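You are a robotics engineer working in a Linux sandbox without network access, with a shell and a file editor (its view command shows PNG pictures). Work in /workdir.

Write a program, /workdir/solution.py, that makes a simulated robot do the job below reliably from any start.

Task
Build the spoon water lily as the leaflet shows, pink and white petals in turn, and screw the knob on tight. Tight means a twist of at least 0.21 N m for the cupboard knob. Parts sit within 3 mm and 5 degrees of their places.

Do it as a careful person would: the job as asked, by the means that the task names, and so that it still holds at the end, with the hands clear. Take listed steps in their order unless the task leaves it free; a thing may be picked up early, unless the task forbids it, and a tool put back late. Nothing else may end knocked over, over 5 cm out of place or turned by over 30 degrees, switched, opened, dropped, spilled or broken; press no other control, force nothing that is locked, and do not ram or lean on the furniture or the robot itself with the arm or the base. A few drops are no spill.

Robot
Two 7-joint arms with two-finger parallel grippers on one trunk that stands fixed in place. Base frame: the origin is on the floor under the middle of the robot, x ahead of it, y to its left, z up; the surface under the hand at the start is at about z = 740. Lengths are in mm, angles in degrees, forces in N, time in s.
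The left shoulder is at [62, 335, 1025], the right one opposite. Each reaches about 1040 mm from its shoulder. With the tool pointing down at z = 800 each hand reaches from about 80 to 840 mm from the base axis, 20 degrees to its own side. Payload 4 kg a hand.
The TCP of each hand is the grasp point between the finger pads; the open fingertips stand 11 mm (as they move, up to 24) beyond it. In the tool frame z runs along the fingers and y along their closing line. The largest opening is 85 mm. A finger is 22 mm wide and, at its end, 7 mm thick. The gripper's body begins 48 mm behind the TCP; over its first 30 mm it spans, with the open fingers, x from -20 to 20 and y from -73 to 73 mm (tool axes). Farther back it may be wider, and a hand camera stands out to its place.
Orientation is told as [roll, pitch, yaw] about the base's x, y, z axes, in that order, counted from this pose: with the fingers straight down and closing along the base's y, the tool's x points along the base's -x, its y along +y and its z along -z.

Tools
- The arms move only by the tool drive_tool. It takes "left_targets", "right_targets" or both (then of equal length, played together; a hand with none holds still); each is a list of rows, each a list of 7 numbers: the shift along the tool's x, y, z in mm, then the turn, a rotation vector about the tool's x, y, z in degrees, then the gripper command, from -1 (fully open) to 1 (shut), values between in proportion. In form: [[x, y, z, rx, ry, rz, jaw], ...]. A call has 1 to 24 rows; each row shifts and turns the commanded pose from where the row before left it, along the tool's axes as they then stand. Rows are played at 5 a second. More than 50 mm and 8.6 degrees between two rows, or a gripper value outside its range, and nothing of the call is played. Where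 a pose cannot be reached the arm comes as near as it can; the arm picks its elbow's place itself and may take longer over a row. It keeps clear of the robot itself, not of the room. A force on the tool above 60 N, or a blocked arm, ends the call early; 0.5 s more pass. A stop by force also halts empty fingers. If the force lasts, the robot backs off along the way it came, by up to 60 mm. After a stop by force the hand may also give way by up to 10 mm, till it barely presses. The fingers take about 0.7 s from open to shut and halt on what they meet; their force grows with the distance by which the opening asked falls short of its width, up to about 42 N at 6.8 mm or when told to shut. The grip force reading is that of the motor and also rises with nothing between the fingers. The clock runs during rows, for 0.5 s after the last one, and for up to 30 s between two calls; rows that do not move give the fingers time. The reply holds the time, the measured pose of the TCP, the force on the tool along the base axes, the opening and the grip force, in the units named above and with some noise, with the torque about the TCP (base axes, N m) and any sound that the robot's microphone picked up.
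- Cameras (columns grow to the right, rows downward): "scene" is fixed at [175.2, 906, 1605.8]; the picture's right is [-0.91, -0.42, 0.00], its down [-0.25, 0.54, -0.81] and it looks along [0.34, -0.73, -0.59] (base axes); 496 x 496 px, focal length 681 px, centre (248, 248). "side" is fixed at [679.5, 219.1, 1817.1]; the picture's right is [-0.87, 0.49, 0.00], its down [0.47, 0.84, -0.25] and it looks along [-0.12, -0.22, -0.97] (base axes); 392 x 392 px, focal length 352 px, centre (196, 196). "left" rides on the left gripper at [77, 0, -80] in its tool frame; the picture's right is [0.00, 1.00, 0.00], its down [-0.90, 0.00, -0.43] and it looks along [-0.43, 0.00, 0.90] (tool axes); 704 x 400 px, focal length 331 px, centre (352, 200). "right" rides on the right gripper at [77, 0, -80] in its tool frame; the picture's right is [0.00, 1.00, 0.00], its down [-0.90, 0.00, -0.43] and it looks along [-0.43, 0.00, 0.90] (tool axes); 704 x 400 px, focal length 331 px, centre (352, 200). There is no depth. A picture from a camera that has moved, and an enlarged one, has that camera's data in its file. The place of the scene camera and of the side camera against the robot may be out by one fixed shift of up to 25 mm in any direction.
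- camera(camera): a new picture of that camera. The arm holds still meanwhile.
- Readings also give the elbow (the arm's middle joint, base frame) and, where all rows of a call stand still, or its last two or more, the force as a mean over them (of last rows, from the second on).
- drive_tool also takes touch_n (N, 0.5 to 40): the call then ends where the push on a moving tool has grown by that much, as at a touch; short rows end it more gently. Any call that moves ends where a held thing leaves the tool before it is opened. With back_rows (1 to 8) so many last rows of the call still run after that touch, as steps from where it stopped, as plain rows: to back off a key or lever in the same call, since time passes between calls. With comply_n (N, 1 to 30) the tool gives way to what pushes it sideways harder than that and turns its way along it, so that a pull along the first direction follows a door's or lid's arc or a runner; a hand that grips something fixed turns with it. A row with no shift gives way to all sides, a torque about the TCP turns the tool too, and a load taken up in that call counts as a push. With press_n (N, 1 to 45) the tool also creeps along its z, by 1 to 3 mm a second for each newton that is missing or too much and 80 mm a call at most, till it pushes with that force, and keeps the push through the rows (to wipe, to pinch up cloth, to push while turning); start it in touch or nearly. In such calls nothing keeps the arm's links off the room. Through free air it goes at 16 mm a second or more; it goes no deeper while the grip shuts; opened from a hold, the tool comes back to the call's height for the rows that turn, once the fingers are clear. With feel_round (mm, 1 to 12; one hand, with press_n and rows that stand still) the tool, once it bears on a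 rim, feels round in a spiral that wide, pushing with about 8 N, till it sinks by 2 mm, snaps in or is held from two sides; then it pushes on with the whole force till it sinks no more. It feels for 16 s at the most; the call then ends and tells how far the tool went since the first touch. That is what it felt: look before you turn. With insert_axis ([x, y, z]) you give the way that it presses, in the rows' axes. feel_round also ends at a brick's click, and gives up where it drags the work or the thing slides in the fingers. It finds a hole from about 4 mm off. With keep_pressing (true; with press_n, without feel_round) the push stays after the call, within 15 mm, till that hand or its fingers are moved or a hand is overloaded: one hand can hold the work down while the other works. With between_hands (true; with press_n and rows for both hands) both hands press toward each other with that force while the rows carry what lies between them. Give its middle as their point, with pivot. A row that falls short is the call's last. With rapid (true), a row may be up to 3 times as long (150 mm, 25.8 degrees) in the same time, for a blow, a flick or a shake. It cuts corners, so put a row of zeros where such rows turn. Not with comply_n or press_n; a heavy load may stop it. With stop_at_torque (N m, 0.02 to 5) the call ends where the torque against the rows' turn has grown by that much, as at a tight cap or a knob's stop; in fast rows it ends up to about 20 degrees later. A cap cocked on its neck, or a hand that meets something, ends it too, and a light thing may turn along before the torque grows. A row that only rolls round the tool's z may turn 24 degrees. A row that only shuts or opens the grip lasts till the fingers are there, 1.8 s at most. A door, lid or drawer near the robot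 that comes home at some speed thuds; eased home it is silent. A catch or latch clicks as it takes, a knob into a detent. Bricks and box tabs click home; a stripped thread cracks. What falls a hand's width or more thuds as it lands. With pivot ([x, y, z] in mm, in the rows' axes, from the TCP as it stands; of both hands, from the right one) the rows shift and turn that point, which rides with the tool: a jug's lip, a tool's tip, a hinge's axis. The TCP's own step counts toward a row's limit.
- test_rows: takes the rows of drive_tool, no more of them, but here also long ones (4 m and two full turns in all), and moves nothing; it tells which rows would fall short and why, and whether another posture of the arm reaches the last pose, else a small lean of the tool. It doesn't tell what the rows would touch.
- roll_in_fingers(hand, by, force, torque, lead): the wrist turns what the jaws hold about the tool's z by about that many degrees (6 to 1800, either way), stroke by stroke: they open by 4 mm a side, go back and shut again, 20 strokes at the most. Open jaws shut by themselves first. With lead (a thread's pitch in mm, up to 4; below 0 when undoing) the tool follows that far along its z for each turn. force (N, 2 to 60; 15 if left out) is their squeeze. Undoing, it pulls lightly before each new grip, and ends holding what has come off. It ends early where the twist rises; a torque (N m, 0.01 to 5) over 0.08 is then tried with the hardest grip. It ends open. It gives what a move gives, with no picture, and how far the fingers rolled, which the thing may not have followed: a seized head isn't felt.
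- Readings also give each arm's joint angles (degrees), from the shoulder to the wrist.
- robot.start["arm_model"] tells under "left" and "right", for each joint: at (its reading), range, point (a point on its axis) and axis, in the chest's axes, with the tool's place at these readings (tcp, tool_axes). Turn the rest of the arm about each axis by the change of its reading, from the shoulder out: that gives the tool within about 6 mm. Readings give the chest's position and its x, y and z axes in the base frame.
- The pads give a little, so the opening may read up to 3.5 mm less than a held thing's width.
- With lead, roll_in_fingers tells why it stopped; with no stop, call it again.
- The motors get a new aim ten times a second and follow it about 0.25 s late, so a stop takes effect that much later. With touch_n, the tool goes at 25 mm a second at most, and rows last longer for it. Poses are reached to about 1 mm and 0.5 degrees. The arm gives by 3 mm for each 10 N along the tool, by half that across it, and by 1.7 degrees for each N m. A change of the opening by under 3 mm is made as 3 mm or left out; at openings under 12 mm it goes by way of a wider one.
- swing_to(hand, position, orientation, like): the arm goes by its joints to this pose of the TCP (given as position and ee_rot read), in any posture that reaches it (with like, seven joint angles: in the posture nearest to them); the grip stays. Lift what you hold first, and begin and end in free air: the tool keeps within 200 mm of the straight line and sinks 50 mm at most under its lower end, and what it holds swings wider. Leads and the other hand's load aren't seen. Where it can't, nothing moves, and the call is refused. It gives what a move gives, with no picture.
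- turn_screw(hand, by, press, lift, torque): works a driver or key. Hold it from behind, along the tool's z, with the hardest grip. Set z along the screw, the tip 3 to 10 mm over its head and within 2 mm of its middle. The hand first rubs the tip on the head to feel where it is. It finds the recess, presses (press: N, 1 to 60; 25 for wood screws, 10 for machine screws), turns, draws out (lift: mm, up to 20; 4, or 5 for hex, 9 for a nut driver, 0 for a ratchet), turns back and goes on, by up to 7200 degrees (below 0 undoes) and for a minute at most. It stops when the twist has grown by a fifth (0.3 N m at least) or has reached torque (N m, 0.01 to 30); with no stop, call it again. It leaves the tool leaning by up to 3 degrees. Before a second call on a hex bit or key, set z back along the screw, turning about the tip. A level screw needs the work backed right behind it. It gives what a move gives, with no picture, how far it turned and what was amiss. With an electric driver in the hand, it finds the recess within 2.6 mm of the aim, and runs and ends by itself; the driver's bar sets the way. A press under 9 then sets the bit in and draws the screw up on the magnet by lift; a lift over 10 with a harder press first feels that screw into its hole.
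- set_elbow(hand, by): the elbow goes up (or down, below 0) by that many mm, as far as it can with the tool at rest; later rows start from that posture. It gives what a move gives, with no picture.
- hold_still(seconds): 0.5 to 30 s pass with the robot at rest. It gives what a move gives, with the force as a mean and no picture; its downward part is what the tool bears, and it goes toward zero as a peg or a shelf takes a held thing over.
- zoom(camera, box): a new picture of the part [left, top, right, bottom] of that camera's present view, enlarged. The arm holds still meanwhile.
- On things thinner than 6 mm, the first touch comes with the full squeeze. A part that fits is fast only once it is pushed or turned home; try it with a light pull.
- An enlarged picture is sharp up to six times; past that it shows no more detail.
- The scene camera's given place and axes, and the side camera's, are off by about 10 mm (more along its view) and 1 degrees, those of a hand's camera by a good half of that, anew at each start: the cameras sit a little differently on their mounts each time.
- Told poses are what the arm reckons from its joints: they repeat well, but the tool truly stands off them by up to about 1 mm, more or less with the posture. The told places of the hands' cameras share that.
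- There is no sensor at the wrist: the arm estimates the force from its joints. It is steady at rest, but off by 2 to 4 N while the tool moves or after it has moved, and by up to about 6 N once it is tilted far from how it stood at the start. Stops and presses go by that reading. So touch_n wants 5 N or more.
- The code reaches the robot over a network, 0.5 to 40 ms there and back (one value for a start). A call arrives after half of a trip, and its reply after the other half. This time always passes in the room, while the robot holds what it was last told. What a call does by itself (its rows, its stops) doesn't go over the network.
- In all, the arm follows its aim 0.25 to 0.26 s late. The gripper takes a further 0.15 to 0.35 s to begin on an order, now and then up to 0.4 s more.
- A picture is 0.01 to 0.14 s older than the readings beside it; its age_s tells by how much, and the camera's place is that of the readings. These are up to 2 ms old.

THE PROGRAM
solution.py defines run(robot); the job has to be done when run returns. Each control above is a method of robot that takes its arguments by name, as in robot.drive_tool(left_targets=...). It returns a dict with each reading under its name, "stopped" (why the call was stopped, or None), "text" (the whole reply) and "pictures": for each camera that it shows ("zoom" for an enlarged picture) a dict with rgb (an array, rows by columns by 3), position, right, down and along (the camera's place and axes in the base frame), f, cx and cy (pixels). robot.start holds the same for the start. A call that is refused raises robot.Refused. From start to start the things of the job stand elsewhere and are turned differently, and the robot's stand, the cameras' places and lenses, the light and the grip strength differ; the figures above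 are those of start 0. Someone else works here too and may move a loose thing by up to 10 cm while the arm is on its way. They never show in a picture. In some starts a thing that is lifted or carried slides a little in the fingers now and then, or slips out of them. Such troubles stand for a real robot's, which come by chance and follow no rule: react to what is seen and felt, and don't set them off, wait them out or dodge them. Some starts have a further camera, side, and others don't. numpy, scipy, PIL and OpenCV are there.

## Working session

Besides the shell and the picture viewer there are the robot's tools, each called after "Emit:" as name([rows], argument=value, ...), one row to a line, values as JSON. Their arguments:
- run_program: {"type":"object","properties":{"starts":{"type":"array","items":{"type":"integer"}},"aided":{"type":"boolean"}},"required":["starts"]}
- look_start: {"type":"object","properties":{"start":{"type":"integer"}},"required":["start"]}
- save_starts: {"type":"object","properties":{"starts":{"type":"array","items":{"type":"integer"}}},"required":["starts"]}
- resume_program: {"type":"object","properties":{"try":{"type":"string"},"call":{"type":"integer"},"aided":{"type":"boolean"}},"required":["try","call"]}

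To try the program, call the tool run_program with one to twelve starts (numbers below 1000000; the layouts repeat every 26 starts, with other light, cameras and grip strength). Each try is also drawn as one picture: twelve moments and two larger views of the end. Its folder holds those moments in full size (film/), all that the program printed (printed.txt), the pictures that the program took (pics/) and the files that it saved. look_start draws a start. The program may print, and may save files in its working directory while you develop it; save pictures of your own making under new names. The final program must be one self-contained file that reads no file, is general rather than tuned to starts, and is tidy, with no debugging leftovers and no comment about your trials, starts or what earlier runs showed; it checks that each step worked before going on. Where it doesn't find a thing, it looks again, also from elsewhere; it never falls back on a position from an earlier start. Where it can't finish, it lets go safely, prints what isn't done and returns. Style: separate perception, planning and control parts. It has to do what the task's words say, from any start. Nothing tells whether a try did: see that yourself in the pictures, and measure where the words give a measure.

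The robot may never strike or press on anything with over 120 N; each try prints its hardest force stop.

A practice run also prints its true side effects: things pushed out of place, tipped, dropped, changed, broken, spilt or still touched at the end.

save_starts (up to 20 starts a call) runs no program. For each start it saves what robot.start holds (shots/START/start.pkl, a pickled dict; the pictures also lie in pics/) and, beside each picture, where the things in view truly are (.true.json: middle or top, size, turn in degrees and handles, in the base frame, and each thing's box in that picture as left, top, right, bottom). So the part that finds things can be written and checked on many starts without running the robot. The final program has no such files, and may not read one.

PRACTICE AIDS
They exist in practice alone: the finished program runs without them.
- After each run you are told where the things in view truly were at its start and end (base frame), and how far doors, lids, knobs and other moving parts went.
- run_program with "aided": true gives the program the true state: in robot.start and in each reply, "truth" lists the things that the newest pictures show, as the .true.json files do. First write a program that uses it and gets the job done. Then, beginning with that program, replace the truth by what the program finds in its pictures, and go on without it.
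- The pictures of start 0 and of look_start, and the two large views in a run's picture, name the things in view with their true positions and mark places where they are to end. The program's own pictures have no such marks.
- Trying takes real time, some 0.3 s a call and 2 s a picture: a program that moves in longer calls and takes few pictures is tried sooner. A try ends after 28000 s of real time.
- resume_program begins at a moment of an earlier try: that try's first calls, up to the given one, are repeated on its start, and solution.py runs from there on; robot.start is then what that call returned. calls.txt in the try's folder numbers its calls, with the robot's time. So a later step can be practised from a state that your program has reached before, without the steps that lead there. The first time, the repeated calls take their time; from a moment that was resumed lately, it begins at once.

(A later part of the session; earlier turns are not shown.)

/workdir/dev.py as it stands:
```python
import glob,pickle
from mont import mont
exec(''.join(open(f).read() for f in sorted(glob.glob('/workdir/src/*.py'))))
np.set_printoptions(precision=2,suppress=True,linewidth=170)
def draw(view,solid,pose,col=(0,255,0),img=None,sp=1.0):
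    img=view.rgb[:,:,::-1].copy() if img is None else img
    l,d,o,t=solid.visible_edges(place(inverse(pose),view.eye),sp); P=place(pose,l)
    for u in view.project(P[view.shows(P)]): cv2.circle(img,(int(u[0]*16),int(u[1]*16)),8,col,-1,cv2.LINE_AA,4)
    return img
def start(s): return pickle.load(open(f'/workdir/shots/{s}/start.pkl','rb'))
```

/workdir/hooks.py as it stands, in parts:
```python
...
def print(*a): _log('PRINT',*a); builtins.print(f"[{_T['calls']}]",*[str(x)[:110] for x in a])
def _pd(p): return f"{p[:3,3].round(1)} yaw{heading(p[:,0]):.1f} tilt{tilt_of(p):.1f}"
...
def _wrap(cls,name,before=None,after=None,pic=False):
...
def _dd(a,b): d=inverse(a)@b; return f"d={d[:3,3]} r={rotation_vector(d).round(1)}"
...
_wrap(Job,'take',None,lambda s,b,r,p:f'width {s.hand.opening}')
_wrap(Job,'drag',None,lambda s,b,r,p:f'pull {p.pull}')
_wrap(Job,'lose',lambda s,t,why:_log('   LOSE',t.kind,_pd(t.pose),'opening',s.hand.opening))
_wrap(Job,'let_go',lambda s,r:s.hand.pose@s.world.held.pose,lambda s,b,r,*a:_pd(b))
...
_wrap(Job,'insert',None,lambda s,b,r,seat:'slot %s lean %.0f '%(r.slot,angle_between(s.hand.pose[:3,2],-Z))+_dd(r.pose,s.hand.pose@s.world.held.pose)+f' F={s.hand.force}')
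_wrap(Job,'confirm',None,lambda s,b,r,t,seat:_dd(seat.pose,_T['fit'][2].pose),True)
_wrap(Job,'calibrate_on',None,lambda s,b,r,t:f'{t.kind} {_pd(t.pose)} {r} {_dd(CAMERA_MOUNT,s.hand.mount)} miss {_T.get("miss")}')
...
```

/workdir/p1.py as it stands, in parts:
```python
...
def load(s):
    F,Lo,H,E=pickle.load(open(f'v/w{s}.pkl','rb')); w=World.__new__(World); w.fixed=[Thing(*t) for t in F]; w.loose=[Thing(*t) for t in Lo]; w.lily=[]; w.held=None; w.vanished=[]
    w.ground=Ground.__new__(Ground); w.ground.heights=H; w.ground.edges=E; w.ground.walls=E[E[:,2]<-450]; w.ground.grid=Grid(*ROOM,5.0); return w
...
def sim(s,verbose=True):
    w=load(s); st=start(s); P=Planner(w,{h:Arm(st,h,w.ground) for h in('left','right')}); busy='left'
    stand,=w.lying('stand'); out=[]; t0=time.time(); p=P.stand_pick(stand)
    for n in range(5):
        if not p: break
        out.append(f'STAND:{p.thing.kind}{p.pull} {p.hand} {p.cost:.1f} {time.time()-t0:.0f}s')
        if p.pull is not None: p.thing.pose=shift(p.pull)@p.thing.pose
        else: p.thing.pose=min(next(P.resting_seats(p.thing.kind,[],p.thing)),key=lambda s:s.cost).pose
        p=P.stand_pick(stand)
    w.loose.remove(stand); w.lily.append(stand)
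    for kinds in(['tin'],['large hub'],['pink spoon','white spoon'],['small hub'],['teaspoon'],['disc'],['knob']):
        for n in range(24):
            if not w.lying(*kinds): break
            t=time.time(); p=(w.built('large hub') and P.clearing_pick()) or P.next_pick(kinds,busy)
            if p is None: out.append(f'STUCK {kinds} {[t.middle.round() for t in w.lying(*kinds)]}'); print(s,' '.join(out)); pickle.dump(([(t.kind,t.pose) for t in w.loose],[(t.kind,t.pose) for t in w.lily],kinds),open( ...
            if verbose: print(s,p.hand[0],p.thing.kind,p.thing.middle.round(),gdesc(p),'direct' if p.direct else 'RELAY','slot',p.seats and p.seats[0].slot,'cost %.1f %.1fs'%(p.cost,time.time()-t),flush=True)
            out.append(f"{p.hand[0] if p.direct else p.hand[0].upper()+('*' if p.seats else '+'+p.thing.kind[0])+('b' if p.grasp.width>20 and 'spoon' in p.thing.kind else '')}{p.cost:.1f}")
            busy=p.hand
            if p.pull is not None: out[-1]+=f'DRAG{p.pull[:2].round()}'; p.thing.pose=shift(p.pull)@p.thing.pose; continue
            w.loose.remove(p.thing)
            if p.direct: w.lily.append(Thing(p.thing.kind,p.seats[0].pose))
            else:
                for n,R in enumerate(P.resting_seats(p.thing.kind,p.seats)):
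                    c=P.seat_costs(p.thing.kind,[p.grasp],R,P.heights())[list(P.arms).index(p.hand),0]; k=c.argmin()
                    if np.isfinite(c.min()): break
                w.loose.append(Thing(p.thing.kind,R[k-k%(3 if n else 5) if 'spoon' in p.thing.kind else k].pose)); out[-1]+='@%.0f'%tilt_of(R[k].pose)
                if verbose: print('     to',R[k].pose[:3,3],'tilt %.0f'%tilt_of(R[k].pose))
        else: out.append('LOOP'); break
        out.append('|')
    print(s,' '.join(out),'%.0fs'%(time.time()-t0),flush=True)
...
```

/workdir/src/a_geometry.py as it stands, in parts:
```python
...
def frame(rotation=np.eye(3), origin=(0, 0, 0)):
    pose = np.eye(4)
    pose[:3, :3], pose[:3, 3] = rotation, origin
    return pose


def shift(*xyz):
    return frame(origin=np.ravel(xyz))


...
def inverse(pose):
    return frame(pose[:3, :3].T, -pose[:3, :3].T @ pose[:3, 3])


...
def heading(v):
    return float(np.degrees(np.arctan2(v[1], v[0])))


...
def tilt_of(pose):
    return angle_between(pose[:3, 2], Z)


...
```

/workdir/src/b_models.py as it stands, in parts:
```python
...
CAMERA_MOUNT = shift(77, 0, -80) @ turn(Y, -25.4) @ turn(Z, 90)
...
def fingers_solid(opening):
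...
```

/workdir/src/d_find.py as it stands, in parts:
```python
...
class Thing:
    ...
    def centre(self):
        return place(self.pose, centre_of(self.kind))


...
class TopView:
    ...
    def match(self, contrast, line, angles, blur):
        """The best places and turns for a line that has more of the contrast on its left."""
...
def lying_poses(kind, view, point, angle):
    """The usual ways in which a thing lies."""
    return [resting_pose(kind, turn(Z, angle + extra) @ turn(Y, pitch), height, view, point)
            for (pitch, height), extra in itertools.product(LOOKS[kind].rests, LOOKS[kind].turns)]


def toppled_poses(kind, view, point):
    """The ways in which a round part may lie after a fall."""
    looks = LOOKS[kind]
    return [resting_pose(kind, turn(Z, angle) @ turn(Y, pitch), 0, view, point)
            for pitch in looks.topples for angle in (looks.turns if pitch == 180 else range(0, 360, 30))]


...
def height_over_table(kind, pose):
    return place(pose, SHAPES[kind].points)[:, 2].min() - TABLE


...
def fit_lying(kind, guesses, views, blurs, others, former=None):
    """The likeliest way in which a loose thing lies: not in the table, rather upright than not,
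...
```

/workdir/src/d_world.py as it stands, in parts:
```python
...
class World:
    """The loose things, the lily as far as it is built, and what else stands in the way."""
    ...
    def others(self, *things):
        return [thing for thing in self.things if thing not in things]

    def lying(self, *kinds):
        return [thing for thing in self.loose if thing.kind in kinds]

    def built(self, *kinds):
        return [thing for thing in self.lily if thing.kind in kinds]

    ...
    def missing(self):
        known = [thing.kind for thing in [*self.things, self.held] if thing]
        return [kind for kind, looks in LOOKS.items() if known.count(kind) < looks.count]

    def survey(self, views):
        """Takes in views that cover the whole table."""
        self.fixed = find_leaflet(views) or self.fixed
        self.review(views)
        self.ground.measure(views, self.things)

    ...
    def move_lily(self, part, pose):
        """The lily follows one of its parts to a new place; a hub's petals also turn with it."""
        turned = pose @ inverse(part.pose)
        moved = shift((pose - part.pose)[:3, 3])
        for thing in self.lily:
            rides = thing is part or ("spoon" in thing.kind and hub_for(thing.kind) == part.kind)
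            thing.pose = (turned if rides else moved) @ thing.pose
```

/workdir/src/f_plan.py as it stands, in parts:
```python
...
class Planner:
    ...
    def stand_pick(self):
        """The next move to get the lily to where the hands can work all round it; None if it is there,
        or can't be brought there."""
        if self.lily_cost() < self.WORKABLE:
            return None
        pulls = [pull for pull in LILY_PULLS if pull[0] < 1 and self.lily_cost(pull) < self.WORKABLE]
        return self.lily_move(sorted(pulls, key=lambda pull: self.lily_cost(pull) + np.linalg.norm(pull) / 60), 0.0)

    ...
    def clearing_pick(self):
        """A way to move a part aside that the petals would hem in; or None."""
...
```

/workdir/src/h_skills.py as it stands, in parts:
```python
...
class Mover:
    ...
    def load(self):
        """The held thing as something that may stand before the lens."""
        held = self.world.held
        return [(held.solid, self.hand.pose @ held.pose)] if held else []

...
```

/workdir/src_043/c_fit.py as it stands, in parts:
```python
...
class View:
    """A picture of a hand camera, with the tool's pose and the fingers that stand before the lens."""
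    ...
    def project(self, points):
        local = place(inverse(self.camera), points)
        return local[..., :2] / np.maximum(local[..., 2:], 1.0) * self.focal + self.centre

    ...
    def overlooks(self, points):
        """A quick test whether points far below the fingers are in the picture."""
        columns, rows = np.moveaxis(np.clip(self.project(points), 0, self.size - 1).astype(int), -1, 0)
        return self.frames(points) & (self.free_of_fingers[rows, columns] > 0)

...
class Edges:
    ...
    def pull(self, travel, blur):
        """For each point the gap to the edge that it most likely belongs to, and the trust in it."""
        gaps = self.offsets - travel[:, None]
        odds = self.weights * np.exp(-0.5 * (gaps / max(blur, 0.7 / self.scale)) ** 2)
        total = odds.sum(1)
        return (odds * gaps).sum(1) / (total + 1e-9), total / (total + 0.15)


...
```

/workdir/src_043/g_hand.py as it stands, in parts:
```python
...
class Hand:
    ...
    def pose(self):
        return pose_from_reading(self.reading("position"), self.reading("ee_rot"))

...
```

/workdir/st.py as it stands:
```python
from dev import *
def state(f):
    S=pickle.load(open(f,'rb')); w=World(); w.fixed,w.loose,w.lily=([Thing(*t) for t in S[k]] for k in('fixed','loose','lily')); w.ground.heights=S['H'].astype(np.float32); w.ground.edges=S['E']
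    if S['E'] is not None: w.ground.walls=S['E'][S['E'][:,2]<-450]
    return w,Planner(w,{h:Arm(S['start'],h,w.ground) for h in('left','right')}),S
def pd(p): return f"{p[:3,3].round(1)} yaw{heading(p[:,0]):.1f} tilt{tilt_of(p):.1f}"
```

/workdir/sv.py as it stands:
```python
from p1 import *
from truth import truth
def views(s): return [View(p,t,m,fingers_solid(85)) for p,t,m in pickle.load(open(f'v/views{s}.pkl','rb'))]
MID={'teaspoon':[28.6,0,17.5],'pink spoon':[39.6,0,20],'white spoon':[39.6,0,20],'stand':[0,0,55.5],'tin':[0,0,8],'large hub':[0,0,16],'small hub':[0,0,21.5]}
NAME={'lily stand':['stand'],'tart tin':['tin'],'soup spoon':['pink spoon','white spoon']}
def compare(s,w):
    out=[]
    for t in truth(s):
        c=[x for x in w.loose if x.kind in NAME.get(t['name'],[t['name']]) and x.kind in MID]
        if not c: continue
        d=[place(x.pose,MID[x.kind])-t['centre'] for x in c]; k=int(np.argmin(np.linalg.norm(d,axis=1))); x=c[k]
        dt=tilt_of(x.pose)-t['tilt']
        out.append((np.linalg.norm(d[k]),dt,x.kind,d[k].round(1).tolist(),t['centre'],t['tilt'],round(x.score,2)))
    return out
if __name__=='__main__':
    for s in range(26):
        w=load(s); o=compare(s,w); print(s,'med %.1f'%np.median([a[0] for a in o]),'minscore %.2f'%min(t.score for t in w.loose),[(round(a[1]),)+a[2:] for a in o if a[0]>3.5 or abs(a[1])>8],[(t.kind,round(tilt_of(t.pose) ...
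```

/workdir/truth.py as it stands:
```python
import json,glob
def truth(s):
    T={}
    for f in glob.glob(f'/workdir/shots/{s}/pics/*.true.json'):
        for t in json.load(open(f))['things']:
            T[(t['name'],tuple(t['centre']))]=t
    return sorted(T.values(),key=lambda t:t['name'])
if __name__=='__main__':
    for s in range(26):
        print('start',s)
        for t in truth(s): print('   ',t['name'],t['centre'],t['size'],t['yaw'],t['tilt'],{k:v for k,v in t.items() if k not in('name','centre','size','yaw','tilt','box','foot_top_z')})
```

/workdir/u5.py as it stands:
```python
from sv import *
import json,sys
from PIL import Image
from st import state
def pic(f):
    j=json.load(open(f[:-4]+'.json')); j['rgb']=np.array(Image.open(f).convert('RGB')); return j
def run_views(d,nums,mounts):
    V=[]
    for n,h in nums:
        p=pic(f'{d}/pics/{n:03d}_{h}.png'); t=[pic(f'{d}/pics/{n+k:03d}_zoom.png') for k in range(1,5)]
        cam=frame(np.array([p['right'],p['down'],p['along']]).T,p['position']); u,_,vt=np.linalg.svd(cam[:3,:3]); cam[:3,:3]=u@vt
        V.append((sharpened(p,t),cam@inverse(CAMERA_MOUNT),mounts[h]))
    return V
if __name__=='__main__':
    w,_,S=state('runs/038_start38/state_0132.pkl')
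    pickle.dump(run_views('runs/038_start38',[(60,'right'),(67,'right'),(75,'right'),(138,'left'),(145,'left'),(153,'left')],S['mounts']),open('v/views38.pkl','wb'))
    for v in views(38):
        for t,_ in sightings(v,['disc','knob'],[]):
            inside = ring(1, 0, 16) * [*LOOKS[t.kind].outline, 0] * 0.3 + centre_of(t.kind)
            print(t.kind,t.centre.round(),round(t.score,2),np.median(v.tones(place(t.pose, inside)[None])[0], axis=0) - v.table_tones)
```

```bash
cd /workdir && python - <<'E'
s=open('hooks.py').read()
s=s.replace("_wrap(Job,'confirm',None,lambda s,b,r,t,seat:_dd(seat.pose,_T['fit'][2].pose),True)",
"""def _cf(s,b,r,kind,seats,views):
    if r: t=s.world.lily[-1]; return _dd(min(seats,key=lambda q:np.linalg.norm(q.pose-t.pose)).pose,_T['fit'][2].pose if len(seats)==1 else t.pose)
    return 'FAIL '+kind+' '+_pd(_T['fit'][2].pose)
_wrap(Job,'confirm',None,_cf,True)
_wrap(Job,'push',None,lambda s,b,r,p:f'pull {p.pull}')""")
s=s.replace("lambda s,b,r,p:f'pull {p.pull}')\n_wrap(Job,'lose'","lambda s,b,r,p:f'pull {p.pull} moved {dict(s.world.moved)}')\n_wrap(Job,'lose'")
open('hooks.py','w').write(s)
s=open('p1.py').read()
s=s.replace("w=World.__new__(World);","w=World();")
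a=s.index("    stand,=w.lying('stand')"); b=s.index("    for kinds in(['tin']")
s=s[:a]+"    stand,=w.lying('stand'); out=[]; t0=time.time(); w.loose.remove(stand); w.lily.append(stand)\n"+s[b:]
s=s.replace("p=(w.built('large hub') and P.clearing_pick())","p=(kinds[0] not in('disc','knob') and P.stand_pick()) or (w.built('large hub') and P.clearing_pick())")
s=s.replace("""out[-1]+=f'DRAG{p.pull[:2].round()}'; p.thing.pose=shift(p.pull)@p.thing.pose; continue""","""
                out[-1]+=f'DRAG:{p.thing.kind}{p.pull[:2].round()}'; w.moved[p.thing.kind]+=p.pull
                if p.thing in w.lily: w.move_lily(p.thing,shift(p.pull)@p.thing.pose)
                else: p.thing.pose=shift(p.pull)@p.thing.pose
                continue""")
open('p1.py','w').write(s)
E
ls v/w*.pkl | wc -l
(timeout 560 python p1.py q 0 1 2 3 4 5 6 7 8 9 10 11 12 > v/p1a.txt 2>&1 &) ; timeout 560 python p1.py q 13 14 15 16 17 18 19 20 21 22 23 24 25 > v/p1b.txt 2>&1; sleep 5; cat v/p1a.txt v/p1b.txt
```

```text
26
0 r0.4 | r0.0 | R+k0.0@0 r0.4 l0.7 l0.7 l0.8 r1.5 l3.1 L*0.8@25 r0.7 L*3.3@25 r0.7 | r0.0 | r0.8 r1.2 r1.4 r1.6 R*2.0@25 r0.6 R*1.7@25 r0.6 | r0.5 | r0.0 | 33s
1 l0.1 | l0.3 | L+p0.1@25 L+wb2.5@25 R+t0.1@25 L+k0.0@0 l0.5 r0.7 r0.4 r0.6 r0.6 l1.2 l1.5 l1.6 | r0.7 | r0.4 r0.5 r0.6 r0.6 r0.7 R*1.5@25 r0.7 | r0.0 | r0.0 | 26s
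2 l0.1 | r0.3 | L+p0.1@25 R+t1.0@25 L+k0.0@0 l0.4 l0.4 r0.7 r0.9 l3.2 L*1.0@25 r0.7 L*1.3@25 r0.7 L*1.5@25 r0.8 | r0.0 | r0.4 r0.4 r0.5 r0.6 r1.5 R*2.2@25 r0.6 | r0.3 | r0.0 | 34s
3 l0.1 | r0.3 | L+w0.1@25 l0.4 l0.4 l0.4 l0.4 l0.7 r0.7 l1.2 l2.4 | r0.3 | r0.4 r0.4 r0.5 r0.5 r1.1 R*1.3@25 r0.5 | R*0.8@0 r0.0 | r0.0 | 20s
4 r0.4 | r0.0 | R+p0.1@25 L+t6.1DRAG:teaspoon[36.  0.] R+t0.1@25 L+t0.3@25 L+t1.4@25 R+k0.0@0 r0.4 l0.7 l0.4 l0.4 l0.4 l1.0 L*0.9@25 l0.4 L*1.0@25 l0.4 | r0.4 | r0.4 r0.4 r0.6 r0.6 l0.9 R*4.5@72 r0.6 | r0.3 | r0.0 | 41s
5 l0.1 | r0.6 | L+t0.1@25 L+p0.5@25 R+s6.4DRAG:stand[-70.   0.] L+t0.1@25 R+p0.1@25 L+t0.8@25 R+k0.5@0 r0.4 r0.4 r0.4 l0.7 l0.4 l0.4 l0.4 L*1.1@25 l0.4 | r0.3 | r0.6 r0.6 r0.7 l0.7 r1.7 R+d9.0@0 STUCK ['teaspoon'] [array([ 784., -304.,  762.])]
6 l0.1 | r0.7 | L+p0.5@25 l0.4 l0.4 l0.4 l0.6 l0.8 l0.9 l1.4 l2.0 | r0.6 | r0.6 r0.9 r0.9 r1.5 r1.5 R+t7.5DRAG:teaspoon[35.  7.] STUCK ['teaspoon'] [array([ 874., -230.,  742.])]
7 l0.1 | r0.6 | L+t0.9@25 R+t0.3@25 L+k0.0@0 L+w0.1@25 l0.4 l0.4 l0.4 l0.4 l0.4 l0.4 l0.5 l1.2 | r0.9 | r0.5 r0.5 r0.7 l0.8 r1.8 R*1.2@25 l0.8 | r0.8 | l0.3 | 27s
8 l0.1 | r0.3 | R+t0.8@25 L+t0.8@25 L+p0.5@25 l0.4 l0.4 l0.4 l0.5 l0.7 l1.1 l1.1 L+p5.2DRAG:pink spoon[  0. 136.] L*5.5@167 L*4.4@72 l0.5 | l0.0 | l0.4 l0.4 l0.5 r0.7 R*1.2@25 r0.5 R*b4.1@25 r0.6 | r0.3 | r0.0 | 52s
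9 r0.4 | r0.0 | L+w0.1@25 R+t0.3@25 R+t0.1@25 r0.5 r0.6 r0.6 l0.7 l0.4 l0.4 l0.4 L+w5.6DRAG:white spoon[ -21. -104.] l0.6 | r0.4 | r0.5 r0.5 r0.5 r0.6 r2.0 r2.3 | r0.0 | r2.0 | 27s
10 l0.1 | r0.3 | R+t0.1@25 r0.4 r0.4 l0.7 l0.4 l0.4 l1.0 r1.3 l2.6 | r0.3 | r0.4 r0.5 r0.8 r1.0 R*1.2@25 r0.8 R*2.5@25 r0.8 | | r0.0 | 19s
13 l0.1 | r0.6 | L+t0.1@25 R+t1.3@25 L+w0.2@25 L+p0.3@25 l0.4 l0.4 l0.4 l0.5 l0.5 l0.6 l1.0 l2.6 | r0.3 | r0.4 r0.5 l0.8 r1.2 R+s6.3DRAG:short rack[-22.  13.] R*3.4@25 r0.6 R*1.2@25 l0.9 | R*1.2@0 r0.0 | r0.0 | 38s
14 l0.1 | r0.6 | L+w0.1@25 R+t1.3@25 R+t0.1@25 r0.4 r0.4 r0.5 l0.9 l1.2 l1.8 r2.0 r1.7 | r0.0 | r0.4 r0.5 r0.8 R*1.3@25 r0.5 R*1.8@25 r0.6 R*b3.8@25 r0.6 | r0.5 | r0.0 | 29s
15 l0.1 | r0.8 | L+p0.1@25 L+k0.0@0 l0.4 l0.4 l0.4 l0.4 l0.5 l1.1 r1.3 L*1.1@25 l0.5 | r0.3 | r0.4 r0.5 r0.5 r0.8 R*1.6@25 r0.6 R+t5.8DRAG:teaspoon[ -21. -104.] R*1.3@25 l0.9 | r0.6 | r0.0 | 29s
16 l0.1 | r0.3 | R+tb4.1@25 r0.4 r0.4 r0.5 r0.5 l0.9 l0.7 l0.8 L*0.8@25 r0.7 | r0.0 | r0.4 r0.4 r0.6 r1.4 r1.5 R*1.9@25 r0.5 | r0.0 | R*0.5@0 r0.0 | 24s
17 l0.1 | r0.8 | R+t0.1@25 L+l6.1DRAG:long rack[-25.   0.] l0.4 l0.4 l0.5 l0.5 l0.8 l0.9 l2.1 L+l6.0DRAG:long rack[25.  0.] l0.9 | l0.2 | l0.4 r2.0 l2.9 R*0.8@25 l1.7 R*1.1@25 l0.9 R*2.1@25 l1.0 | r0.8 | R*0.3@0 l0.4 | 35s
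18 l0.1 | r0.3 | R+t0.1@25 L+w0.1@25 l0.4 l0.4 l0.4 l0.4 r0.8 l1.2 L*0.9@25 l0.4 L*1.8@25 l0.4 | r0.3 | r0.5 r0.5 r0.5 r1.8 R*2.1@25 r0.5 R*2.3@25 r0.5 | r0.0 | r0.0 | 27s
19 r0.4 | r0.0 | L+t0.1@25 R+p0.5@25 R+t0.1@25 L+w0.1@25 l0.4 l0.4 l0.4 l0.4 r0.7 r1.2 l2.2 L*0.9@25 l0.4 | l0.0 | l0.4 l0.4 r0.8 r1.1 r2.3 R*2.1@25 r0.5 | r0.0 | r0.0 | 33s
20 l0.1 | r0.6 | R+t0.5@25 R+w0.1@25 r0.4 r0.5 l0.7 l0.4 l0.5 l0.9 l2.1 L*1.5@25 r1.1 | r0.1 | r0.4 r0.5 r0.5 r0.8 r1.4 r1.4 | l0.8 | r0.3 | 21s
21 l0.1 | r0.3 | R+t0.1@25 R+w0.1@25 L+p0.1@25 R+tb3.3@25 r0.4 r0.4 r0.4 r0.4 r0.4 l0.7 l0.4 l0.4 | r0.3 | r0.4 r0.4 r0.5 r0.6 r0.9 R*5.4@167 L*4.9@88 l0.6 | r0.6 | r0.0 | 29s
22 l0.1 | r0.4 | L+p0.1@25 R+t1.5@25 L+t0.1@25 R+k0.0@0 r0.4 r0.4 r0.4 r0.7 l0.7 l0.4 l2.4 l2.4 | r1.1 | r0.4 r0.5 r0.5 r0.5 r0.8 R*1.4@25 r0.6 | r0.0 | r0.0 | 25s
23 l0.1 | r0.3 | L+t0.1@25 l0.4 l0.4 l0.5 l0.7 l1.0 l1.9 L*b4.5@25 l0.5 L*1.8@25 l0.4 | r0.7 | r0.4 r0.5 r0.6 r0.7 l0.8 l0.5 | r0.3 | l0.3 | 23s
24 l0.1 | r0.6 | R+w0.1@25 L+t0.1@25 R+t0.4@25 r0.4 r0.4 l0.7 l0.4 l0.4 l0.6 l2.0 L*2.0@25 l0.4 | r1.2 | r0.5 r0.6 l0.7 r1.5 L*b3.1@25 l0.7 r0.9 | r0.0 | r0.1 | 29s
25 l0.1 | r0.3 | L+p0.2@25 R+t1.0@25 R+t0.4@25 r0.4 r0.4 r0.5 l0.7 l0.4 l0.5 l0.9 l1.3 | r0.3 | r0.4 r0.5 r0.5 r0.6 r0.7 R*2.3@25 r0.7 | r0.3 | r0.0 | 25s
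```

```bash
cd /workdir && sleep 20; cat v/p1a.txt | tail -3; cat > y1.py <<'E'
from sv import *
import sys
ims=[]
for s in map(int,sys.argv[1:]):
    Lo,Li,kinds=pickle.load(open(f'v/stuck{s}.pkl','rb'))
    t=[Thing(*x) for x in Lo if x[0] in kinds][0]
    print(s,t.kind,t.pose[:3,3],tilt_of(t.pose),heading(t.pose[:,0]),[(k,p[:3,3].round()) for k,p in Lo if 'rack' in k],Li[0][1][:3,3])
    V=[v for v in views(s) if v.overlooks(t.centre[None])[0]]
    v=min(V,key=lambda v:np.linalg.norm(v.project(t.middle)-v.size/2)); u=v.project(t.middle); im=draw(v,t.solid,t.pose)
    ims.append(cv2.getRectSubPix(im,(600,600),tuple(map(float,u))))
cv2.imwrite('v/kk.jpg',np.hstack(ims))
E
python y1.py 5 6
```

```text
8 l0.1 | r0.3 | R+t0.8@25 L+t0.8@25 L+p0.5@25 l0.4 l0.4 l0.4 l0.5 l0.7 l1.1 l1.1 L+p5.2DRAG:pink spoon[  0. 136.] L*5.5@167 L*4.4@72 l0.5 | l0.0 | l0.4 l0.4 l0.5 r0.7 R*1.2@25 r0.5 R*b4.1@25 r0.6 | r0.3 | r0.0 | 52s
9 r0.4 | r0.0 | L+w0.1@25 R+t0.3@25 R+t0.1@25 r0.5 r0.6 r0.6 l0.7 l0.4 l0.4 l0.4 L+w5.6DRAG:white spoon[ -21. -104.] l0.6 | r0.4 | r0.5 r0.5 r0.5 r0.6 r2.0 r2.3 | r0.0 | r2.0 | 27s
10 l0.1 | r0.3 | R+t0.1@25 r0.4 r0.4 l0.7 l0.4 l0.4 l1.0 r1.3 l2.6 | r0.3 | r0.4 r0.5 r0.8 r1.0 R*1.2@25 r0.8 R*2.5@25 r0.8 | | r0.0 | 19s
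5 teaspoon [ 801.64 -282.56  744.38] 3.9911237334807907 -127.37220740490811 [('long rack', array([680., 275., 742.]))] [605.65  -0.56 741.3 ]
6 teaspoon [ 843.16 -217.44  740.42] 27.907206425642453 -21.431748341058565 [('short rack', array([ 695., -186.,  741.])), ('long rack', array([630., 330., 739.]))] [622.24  77.93 733.15]
```

View /workdir/v/kk.jpg

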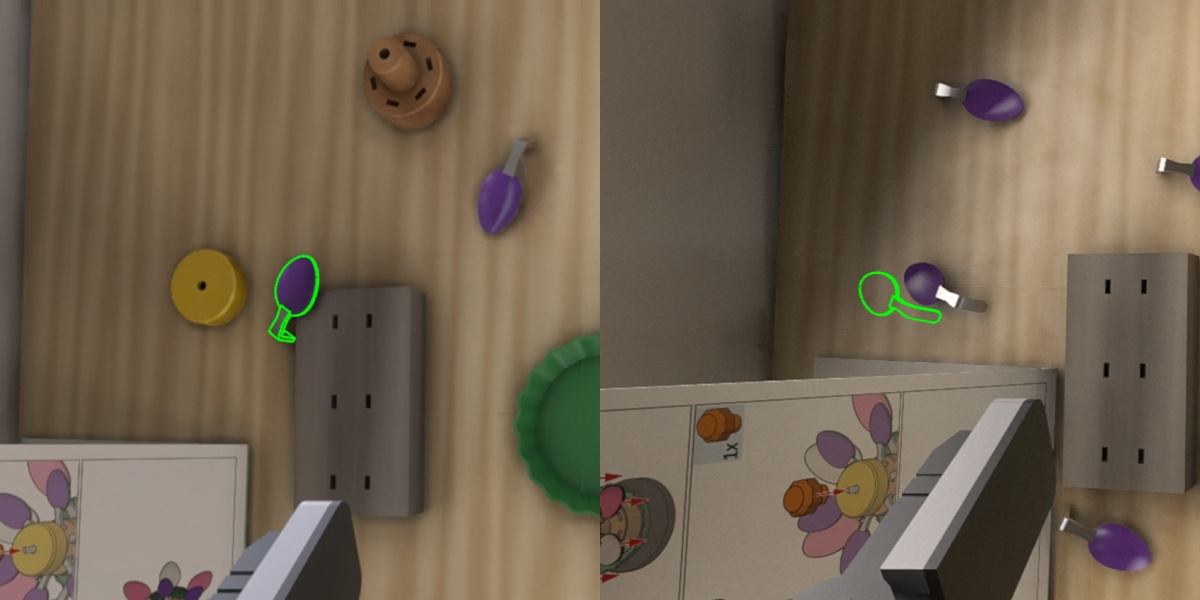

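```bash
cd /workdir && pkill -f p1.py; ls v/views*.pkl | wc -l; cat > y2.py <<'E'
from sv import *
import sys
for s in map(int,sys.argv[1:]):
    t0=time.time(); w=World(); w.survey(views(s))
    pickle.dump(([(t.kind,t.pose,t.score) for t in w.fixed],[(t.kind,t.pose,t.score) for t in w.loose],w.ground.heights,w.ground.edges),open(f'v/w{s}.pkl','wb'))
    try: o=compare(s,w)
    except Exception as e: o=[(0,0)]
    print(s,'missing',w.missing(),'leaflet',len(w.fixed),'med %.1f'%np.median([a[0] for a in o]),'minscore %.2f'%min(t.score for t in w.loose),[(round(a[0]),round(a[1]),a[2]) for a in o if a[0]>5 or abs(a[1])>8],[(t.kind,round(tilt_of(t.pose))) for t in w.loose if tilt_of(t.pose)>(40 if 'spoon' in t.kind else 5)],'%.0fs'%(time.time()-t0),flush=True)
E
export OMP_NUM_THREADS=1 OPENBLAS_NUM_THREADS=1
(timeout 570 python y2.py 0 1 2 3 4 5 6 7 8 9 10 11 12 > v/p1a.txt 2>&1 &) ; timeout 570 python y2.py 13 14 15 16 17 18 19 20 21 22 23 24 25 > v/p1b.txt 2>&1; sleep 5; cat v/p1a.txt v/p1b.txt
```

```text
27
0 missing [] leaflet 1 med 2.2 minscore 0.74 [] [] 50s
1 missing [] leaflet 1 med 1.3 minscore 0.69 [(10, -9, 'white spoon')] [] 51s
2 missing [] leaflet 1 med 1.5 minscore 0.75 [] [] 49s
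3 missing [] leaflet 1 med 2.0 minscore 0.73 [] [] 43s
4 missing [] leaflet 1 med 1.7 minscore 0.73 [(6, -1, 'white spoon')] [('teaspoon', 170)] 48s
5 missing [] leaflet 1 med 1.7 minscore 0.75 [] [] 41s
6 missing [] leaflet 1 med 4.0 minscore 0.63 [(8, 1, 'white spoon'), (5, -3, 'pink spoon'), (5, 5, 'white spoon'), (5, 1, 'white spoon'), (6, -2, 'white spoon'), (6, -1, 'teaspoon')] [] 51s
7 missing [] leaflet 1 med 1.8 minscore 0.74 [] [] 43s
8 missing [] leaflet 1 med 1.5 minscore 0.75 [] [] 47s
9 missing [] leaflet 1 med 1.9 minscore 0.76 [] [] 43s
10 missing [] leaflet 1 med 1.3 minscore 0.73 [] [] 46s
11 missing [] leaflet 1 med 2.2 minscore 0.77 [(6, 0, 'teaspoon')] [] 49s
13 missing [] leaflet 1 med 6.5 minscore 0.66 [(2, 174, 'large hub'), (10, 0, 'stand'), (6, 0, 'small hub'), (7, -7, 'white spoon'), (9, -1, 'white spoon'), (11, -1, 'pink spoon'), (5, 0, 'tin'), (9, 3, 'teaspoon'), (21, -2, 'teaspoon'), (8, -1, 'teaspoon'), (8, -5, 'teaspoon')] [('large hub', 174), ('teaspoon', 142)] 53s
14 missing [] leaflet 1 med 2.0 minscore 0.72 [(37, -6, 'white spoon')] [] 47s
15 missing [] leaflet 1 med 1.4 minscore 0.75 [] [] 46s
16 missing [] leaflet 1 med 2.1 minscore 0.73 [(8, -7, 'pink spoon')] [] 47s
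17 missing [] leaflet 1 med 1.6 minscore 0.77 [] [] 48s
18 missing [] leaflet 1 med 0.9 minscore 0.76 [] [] 44s
19 missing [] leaflet 1 med 2.6 minscore 0.74 [(5, 0, 'stand'), (5, -3, 'pink spoon')] [] 40s
20 missing [] leaflet 1 med 1.4 minscore 0.69 [] [] 46s
21 missing [] leaflet 1 med 1.7 minscore 0.72 [] [('teaspoon', 167)] 40s
22 missing [] leaflet 1 med 2.6 minscore 0.73 [(7, 0, 'stand'), (12, -1, 'white spoon'), (7, 1, 'teaspoon')] [] 48s
23 missing [] leaflet 1 med 1.8 minscore 0.75 [] [] 42s
24 missing [] leaflet 1 med 2.6 minscore 0.72 [(6, -1, 'teaspoon')] [] 45s
```

```bash
cd /workdir && cat v/p1a.txt v/p1b.txt | grep -E '^(12|25) '; ls runs/043_start58/pics | tail -5; cat runs/043_start58/pics/$(ls runs/043_start58/pics | grep json | tail -1); grep -n -A6 'TAKE right disc\|TAKE left disc' runs/043_start58/log.txt | cut -c1-220; tail -5 runs/043_start58/calls.txt | cut -c1-200; cat u9.py
```

```text
988_right.png
991_zoom.json
991_zoom.png
994_zoom.json
994_zoom.png
{"position": [861.6, -313.2, 855.7], "right": [-0.5298, -0.7208, -0.4469], "down": [-0.838, 0.3639, 0.4065], "along": [-0.1304, 0.5899, -0.7969], "f": 769.7, "cx": 346.3, "cy": 243.3, "age_s": 0.035}223:[1025 1366s] TAKE right disc [ 372.8 -251.4  740.2] yaw2.0 tilt0.0 pitch5 roll9 w52 lean10 direct slot None cost 0.6
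224-[1041 1393s]    close_in d=[ 0.65  0.28 -0.03] r=[-0.  -0.  -0.4] score 0.82 n296 
225-[1051 1404s]    check_hold d=[ 0.42 -0.09 -0.33] r=[ 0.3 -0.6  0.8] score 0.81 n128 
226-[1051 1404s]    take width 52.1  
227-[1056 1411s]    measure_base d=[-3.04 -3.24  1.08] r=[-0.   0.1  0.2] score 0.66 n58 
228-[1058 1412s]    check_hold d=[-0.17  0.34 -0.26] r=[ 1.3  0.5 -0.7] score 0.81 n128 
229-[1062 1415s]    check_hold d=[-0.06 -0.41  0.79] r=[-0.9 -0.4  0.1] score 0.80 n128 
1143 1714.1 s drive_tool
1144 1717.2 s swing_to
1145 1719.9 s swing_to
1146 1722.1 s swing_to
1147 1724.2 s swing_to
from sv import *
ims=[]; cases=[]
for s in range(26):
    if s in(6,13): continue
    w=load(s); P=Planner(w,{h:Arm(start(s),h,w.ground) for h in('left','right')})
    for t in w.lying('pink spoon','white spoon','teaspoon'):
        G=grasps_of(t.kind); H=Heights(w.ground,[x for x in w.things if x.kind not in PARTS[1:]]); c=P.pick_costs(t,G,H).min(0)
        stem=min(x for x,g in zip(c,G) if g.width<20)
        if stem>2.6:
            cases.append((s,w.loose.index(t))); V=[v for v in views(s) if v.overlooks(t.centre[None])[0]]
            v=min(V,key=lambda v:np.linalg.norm(v.project(t.middle)-v.size/2)); u=v.project(t.middle)
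            im=cv2.getRectSubPix(v.rgb[:,:,::-1].copy(),(280,280),tuple(map(float,u))); cv2.putText(im,f'{s} {t.middle[:2].round()} t{tilt_of(t.pose):.0f} {stem:.1f} {c.min():.1f}',(2,14),0,.5,(0,0,255),1); ims.append(im)
while len(ims)%6: ims.append(ims[0]*0)
cv2.imwrite('v/kk.jpg',np.vstack([np.hstack(ims[i:i+6]) for i in range(0,len(ims),6)])); pickle.dump(cases,open('v/cases.pkl','wb')); print(cases)
```

```bash
cd /workdir && export OMP_NUM_THREADS=1 OPENBLAS_NUM_THREADS=1
(timeout 560 python p1.py q 0 1 2 3 4 5 6 7 8 9 10 11 12 > v/p1a.txt 2>&1 &) ; timeout 560 python p1.py q 13 14 15 16 17 18 19 20 21 22 23 24 25 > v/p1b.txt 2>&1; sleep 15; cat v/p1a.txt v/p1b.txt | sed -E 's/ [lr][01]\.[0-9]//g'
```

```text
0 | | R+k0.0@0 l3.5 L*0.8@25 L*3.3@25 | | R*2.0@25 R*1.7@25 | | | 35s
1 | | L+p0.1@25 R+t0.1@25 L+k0.0@0 l2.2 | | R*1.5@25 | | | 24s
2 | | L+p0.1@25 R+t1.0@25 l2.9 L*1.1@25 L*1.3@25 L*1.5@25 | | R*2.2@25 | | | 31s
3 | | L+w0.1@25 l2.4 | | R*1.4@25 | R*0.8@0 | | 18s
4 | | R+p0.1@25 L+t6.1DRAG:teaspoon[36.  0.] R+t0.1@25 L+t0.3@25 L+t1.5@25 R+k0.0@0 L*0.9@25 L*1.0@25 | | R*4.5@72 | | | 37s
5 | | L+t0.1@25 L+p0.5@25 R+s6.4DRAG:stand[-70.   0.] L+t0.1@25 R+p0.1@25 L+t0.8@25 R+k0.5@0 L*1.1@25 | | R*b4.2@25 | | | 39s
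6 | | L+p0.6@25 | | R+t7.5DRAG:teaspoon[35.  7.] STUCK ['teaspoon'] [array([ 874., -230.,  742.])]
7 | | L+t0.9@25 R+t0.2@25 L+k0.0@0 L+w0.1@25 | | R*1.3@25 | | | 24s
8 | | R+t1.3@25 L+t0.8@25 L+p0.5@25 L+p5.2DRAG:pink spoon[  0. 136.] | | R*1.2@25 R*b4.1@25 | | | 40s
9 | | L+w0.1@25 R+t0.3@25 R+t0.1@25 L+w5.6DRAG:white spoon[ -21. -104.] | | r2.0 r2.8 | | r2.0 | 26s
10 | | R+t0.1@25 l2.6 | | R*1.2@25 R*2.5@25 | | | 21s
11 L+p0.1@25 L+s1.3DRAG:stand[-22.  13.] | R*0.3@0 | R+t0.1@25 L+p1.5@25 | | R+t7.2DRAG:teaspoon[  0. 136.] R*b3.2@25 R*0.8@25 R*1.6@25 | | R*0.3@0 | 70s
13 | R*7.6@66 | L+t0.1@25 R+t1.3@25 L+w0.2@25 L+p0.3@25 L*2.1@25 | | R+s6.3DRAG:short rack[-22.  13.] R*5.7@167 R*1.1@25 R*4.8@88 | R*0.8@0 | | 55s
14 | | L+w0.1@25 R+t1.3@25 R+t0.1@25 r2.0 | | R*1.3@25 R*1.8@25 R*b3.8@25 | | | 27s
15 | | L+p0.1@25 L+k0.0@0 L*1.1@25 | | R*1.6@25 R+t5.8DRAG:teaspoon[ -21. -104.] R*1.3@25 | | | 24s
16 | | R+tb4.1@25 L*0.8@25 | | R*1.9@25 | | R*0.5@0 | 21s
17 | | R+t0.1@25 L+l6.1DRAG:long rack[-25.   0.] l2.1 L+l6.0DRAG:long rack[25.  0.] | | R*0.8@25 R*2.0@25 R*1.1@25 R*1.1@25 | | R*0.3@0 | 37s
18 | | R+t0.1@25 L+w0.1@25 L*0.9@25 L*1.8@25 | | R*2.1@25 R*b3.4@25 R*2.3@25 | | | 27s
19 | | R+p0.5@25 L+t0.1@25 R+t0.1@25 L+w0.1@25 L*1.0@25 | | r2.3 R*2.1@25 | | | 30s
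20 | | R+t0.5@25 R+w0.1@25 l2.1 l2.2 L*1.5@25 | | | | | 18s
21 | | R+t0.1@25 R+w0.1@25 L+p0.1@25 R+tb3.2@25 | | R*5.4@167 L*4.9@88 | | | 25s
22 | | L+p0.1@25 R+t1.5@25 L+t0.1@25 R+k0.0@0 l2.4 l2.4 | | R*1.4@25 | | | 26s
23 | | L+t0.1@25 L*b4.5@25 L*1.8@25 | | | | | 23s
24 | | R+w0.1@25 L+t0.2@25 R+t0.4@25 l2.0 L*2.0@25 | | L*b3.0@25 | | | 35s
25 | | L+p0.2@25 R+t1.0@25 R+t0.4@25 | | R*2.3@25 | | | 30s
```

```bash
cd /workdir && cat > y3.py <<'E'
from u5 import *
import re,os
def view_at(d,n,mount,opening):
    f=[x for x in glob.glob(f'{d}/pics/{n:03d}_*.png')][0]; p=pic(f)
    cam=frame(np.array([p['right'],p['down'],p['along']]).T,p['position']); u,_,vt=np.linalg.svd(cam[:3,:3]); cam[:3,:3]=u@vt
    return View(p,cam@inverse(CAMERA_MOUNT),mount,fingers_solid(opening))
if __name__=='__main__':
  for d in sys.argv[1:]:
    L=open(d+'/log.txt').read().split('\n'); nums=sorted(int(os.path.basename(f).split('_')[0]) for f in glob.glob(d+'/pics/*.png'))
    for i,l in enumerate(L):
        m=re.match(r'\[(\d+) \d+s\] TAKE (\w+) (disc|knob|large hub|small hub) \[(.*?)\].* w(\d+) ',l)
        if not m: continue
        c=[x for x in L[i+1:i+4] if 'close_in d=' in x]
        if not c: continue
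        n=int(c[0][1:].split()[0]); w,_,S=state(f'{d}/state_{int(m[1]):04d}.pkl'); t,=w.lying(m[3])
        k=[x for x in nums if x<=n][-2]; v=view_at(d,k,S['mounts'][m[2]],int(m[5])+12); t0=time.time()
        b=(2,1,.5,.3); up=fit_lying(t.kind,lying_poses(t.kind,v,t.centre,heading(t.pose[:,0]))+[t.pose],[v],b,w.others(t),t)
        o=fit_lying(t.kind,toppled_poses(t.kind,v,up.centre),[v],b,w.others(t))
        print(d[-2:],k,t.kind,'up %.2f toppled %.2f tilt %.0f h %.1f'%(up.score,o.score,tilt_of(o.pose),height_over_table(o.kind,o.pose)),'%.1fs'%(time.time()-t0),'<<<<' if o.score>up.score-0.02 else '',flush=True)
E
export OMP_NUM_THREADS=1 OPENBLAS_NUM_THREADS=1
(python y3.py runs/043_start{57,58,60,61,63} runs/034_start{29,31,32} > v/a.txt 2>&1 &); python y3.py runs/043_start{65,66,68,69,73} runs/034_start{34,35,36,37,39} > v/b.txt 2>&1; sleep 10; cat v/a.txt v/b.txt | sort -k3,4
```

```text
31 1382 disc up 0.00 toppled 0.00 tilt 180 h 0.0 0.0s <<<<
32 1247 disc up 0.79 toppled 0.80 tilt 177 h 0.0 0.1s <<<<
34 1195 disc up 0.00 toppled 0.00 tilt 180 h 0.0 0.0s <<<<
35 1180 disc up 0.00 toppled 0.00 tilt 180 h 0.0 0.0s <<<<
36 1286 disc up 0.14 toppled 0.15 tilt 179 h 1.3 0.1s <<<<
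39 1250 disc up 0.00 toppled 0.00 tilt 180 h 0.0 0.0s <<<<
57 1346 disc up 0.77 toppled 0.40 tilt 174 h 0.0 0.1s 
57 1411 disc up 0.00 toppled 0.00 tilt 180 h 0.0 0.0s <<<<
58 1031 disc up 0.00 toppled 0.00 tilt 180 h 0.0 0.0s <<<<
61 1188 disc up 0.00 toppled 0.00 tilt 180 h 0.0 0.0s <<<<
63 1285 disc up 0.00 toppled 0.00 tilt 180 h 0.0 0.0s <<<<
65 1516 disc up 0.00 toppled 0.00 tilt 180 h 0.0 0.0s <<<<
66 1294 disc up 0.00 toppled 0.00 tilt 180 h 0.0 0.0s <<<<
68 1010 disc up 0.76 toppled 0.00 tilt 180 h 0.0 0.1s 
73 1283 disc up 0.00 toppled 0.00 tilt 180 h 0.0 0.0s <<<<
31 1422 knob up 0.00 toppled 0.00 tilt 90 h 0.0 0.2s <<<<
31 354 knob up 0.00 toppled 0.00 tilt 90 h 0.0 0.2s <<<<
32 1288 knob up 0.00 toppled 0.00 tilt 90 h 0.0 0.2s <<<<
34 1231 knob up 0.00 toppled 0.00 tilt 90 h 0.0 0.2s <<<<
35 1217 knob up 0.00 toppled 0.00 tilt 90 h 0.0 0.2s <<<<
36 1326 knob up 0.00 toppled 0.00 tilt 90 h 0.0 0.2s <<<<
36 1367 knob up 0.00 toppled 0.00 tilt 90 h 0.0 0.2s <<<<
39 1282 knob up 0.04 toppled 0.08 tilt 58 h 0.2 0.5s <<<<
57 345 knob up 0.66 toppled 0.68 tilt 53 h 11.1 0.6s <<<<
58 1070 knob up 0.00 toppled 0.00 tilt 90 h 0.0 0.2s <<<<
61 1228 knob up 0.00 toppled 0.00 tilt 90 h 0.0 0.2s <<<<
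63 1328 knob up 0.00 toppled 0.00 tilt 90 h 0.0 0.2s <<<<
63 1374 knob up 0.00 toppled 0.00 tilt 90 h 0.0 0.2s <<<<
66 1338 knob up 0.00 toppled 0.00 tilt 90 h 0.0 0.2s <<<<
68 1053 knob up 0.00 toppled 0.00 tilt 90 h 0.0 0.2s <<<<
68 1092 knob up 0.00 toppled 0.00 tilt 90 h 0.0 0.2s <<<<
73 1317 knob up 0.67 toppled 0.56 tilt 57 h 0.8 0.4s 
31 158 large hub up 0.26 toppled 0.54 tilt 177 h 2.9 0.6s <<<<
32 155 large hub up 0.00 toppled 0.00 tilt 180 h 0.0 0.1s <<<<
34 162 large hub up 0.00 toppled 0.00 tilt 180 h 0.0 0.1s <<<<
35 156 large hub up 0.00 toppled 0.00 tilt 180 h 0.0 0.1s <<<<
36 163 large hub up 0.00 toppled 0.00 tilt 180 h 0.0 0.1s <<<<
37 282 large hub up 0.00 toppled 0.17 tilt 153 h 2.2 0.2s <<<<
39 155 large hub up 0.00 toppled 0.00 tilt 180 h 0.0 0.1s <<<<
57 164 large hub up 0.00 toppled 0.00 tilt 180 h 0.0 0.1s <<<<
58 168 large hub up 0.78 toppled 0.71 tilt 179 h 0.0 0.5s 
58 205 large hub up 0.00 toppled 0.00 tilt 180 h 0.0 0.1s <<<<
60 221 large hub up 0.22 toppled 0.43 tilt 148 h 0.0 0.3s <<<<
61 170 large hub up 0.00 toppled 0.00 tilt 180 h 0.0 0.1s <<<<
63 262 large hub up 0.00 toppled 0.00 tilt 180 h 0.0 0.1s <<<<
65 168 large hub up 0.79 toppled 0.71 tilt 174 h 0.0 0.4s 
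66 165 large hub up 0.00 toppled 0.00 tilt 180 h 0.0 0.1s <<<<
68 165 large hub up 0.41 toppled 0.47 tilt 176 h 0.0 0.5s <<<<
69 183 large hub up 0.00 toppled 0.00 tilt 180 h 0.0 0.1s <<<<
73 208 large hub up 0.00 toppled 0.00 tilt 180 h 0.0 0.1s <<<<
31 1037 small hub up 0.00 toppled 0.00 tilt 180 h 0.0 0.1s <<<<
32 594 small hub up 0.00 toppled 0.00 tilt 180 h 0.0 0.1s <<<<
32 624 small hub up 0.00 toppled 0.00 tilt 180 h 0.0 0.1s <<<<
34 805 small hub up 0.78 toppled 0.70 tilt 135 h 0.0 0.3s 
35 755 small hub up 0.00 toppled 0.00 tilt 180 h 0.0 0.1s <<<<
36 756 small hub up 0.00 toppled 0.00 tilt 180 h 0.0 0.1s <<<<
37 785 small hub up 0.00 toppled 0.00 tilt 180 h 0.0 0.1s <<<<
39 796 small hub up 0.00 toppled 0.00 tilt 180 h 0.0 0.1s <<<<
57 992 small hub up 0.00 toppled 0.00 tilt 180 h 0.0 0.1s <<<<
58 655 small hub up 0.00 toppled 0.00 tilt 180 h 0.0 0.1s <<<<
60 907 small hub up 0.00 toppled 0.00 tilt 180 h 0.0 0.1s <<<<
60 938 small hub up 0.00 toppled 0.00 tilt 180 h 0.0 0.1s <<<<
61 761 small hub up 0.00 toppled 0.00 tilt 180 h 0.0 0.1s <<<<
63 853 small hub up 0.00 toppled 0.00 tilt 180 h 0.0 0.1s <<<<
65 1020 small hub up 0.00 toppled 0.00 tilt 180 h 0.0 0.1s <<<<
65 1053 small hub up 0.00 toppled 0.00 tilt 180 h 0.0 0.1s <<<<
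66 763 small hub up 0.00 toppled 0.00 tilt 180 h 0.0 0.1s <<<<
68 643 small hub up 0.00 toppled 0.00 tilt 180 h 0.0 0.1s <<<<
73 800 small hub up 0.00 toppled 0.00 tilt 180 h 0.0 0.1s <<<<
```

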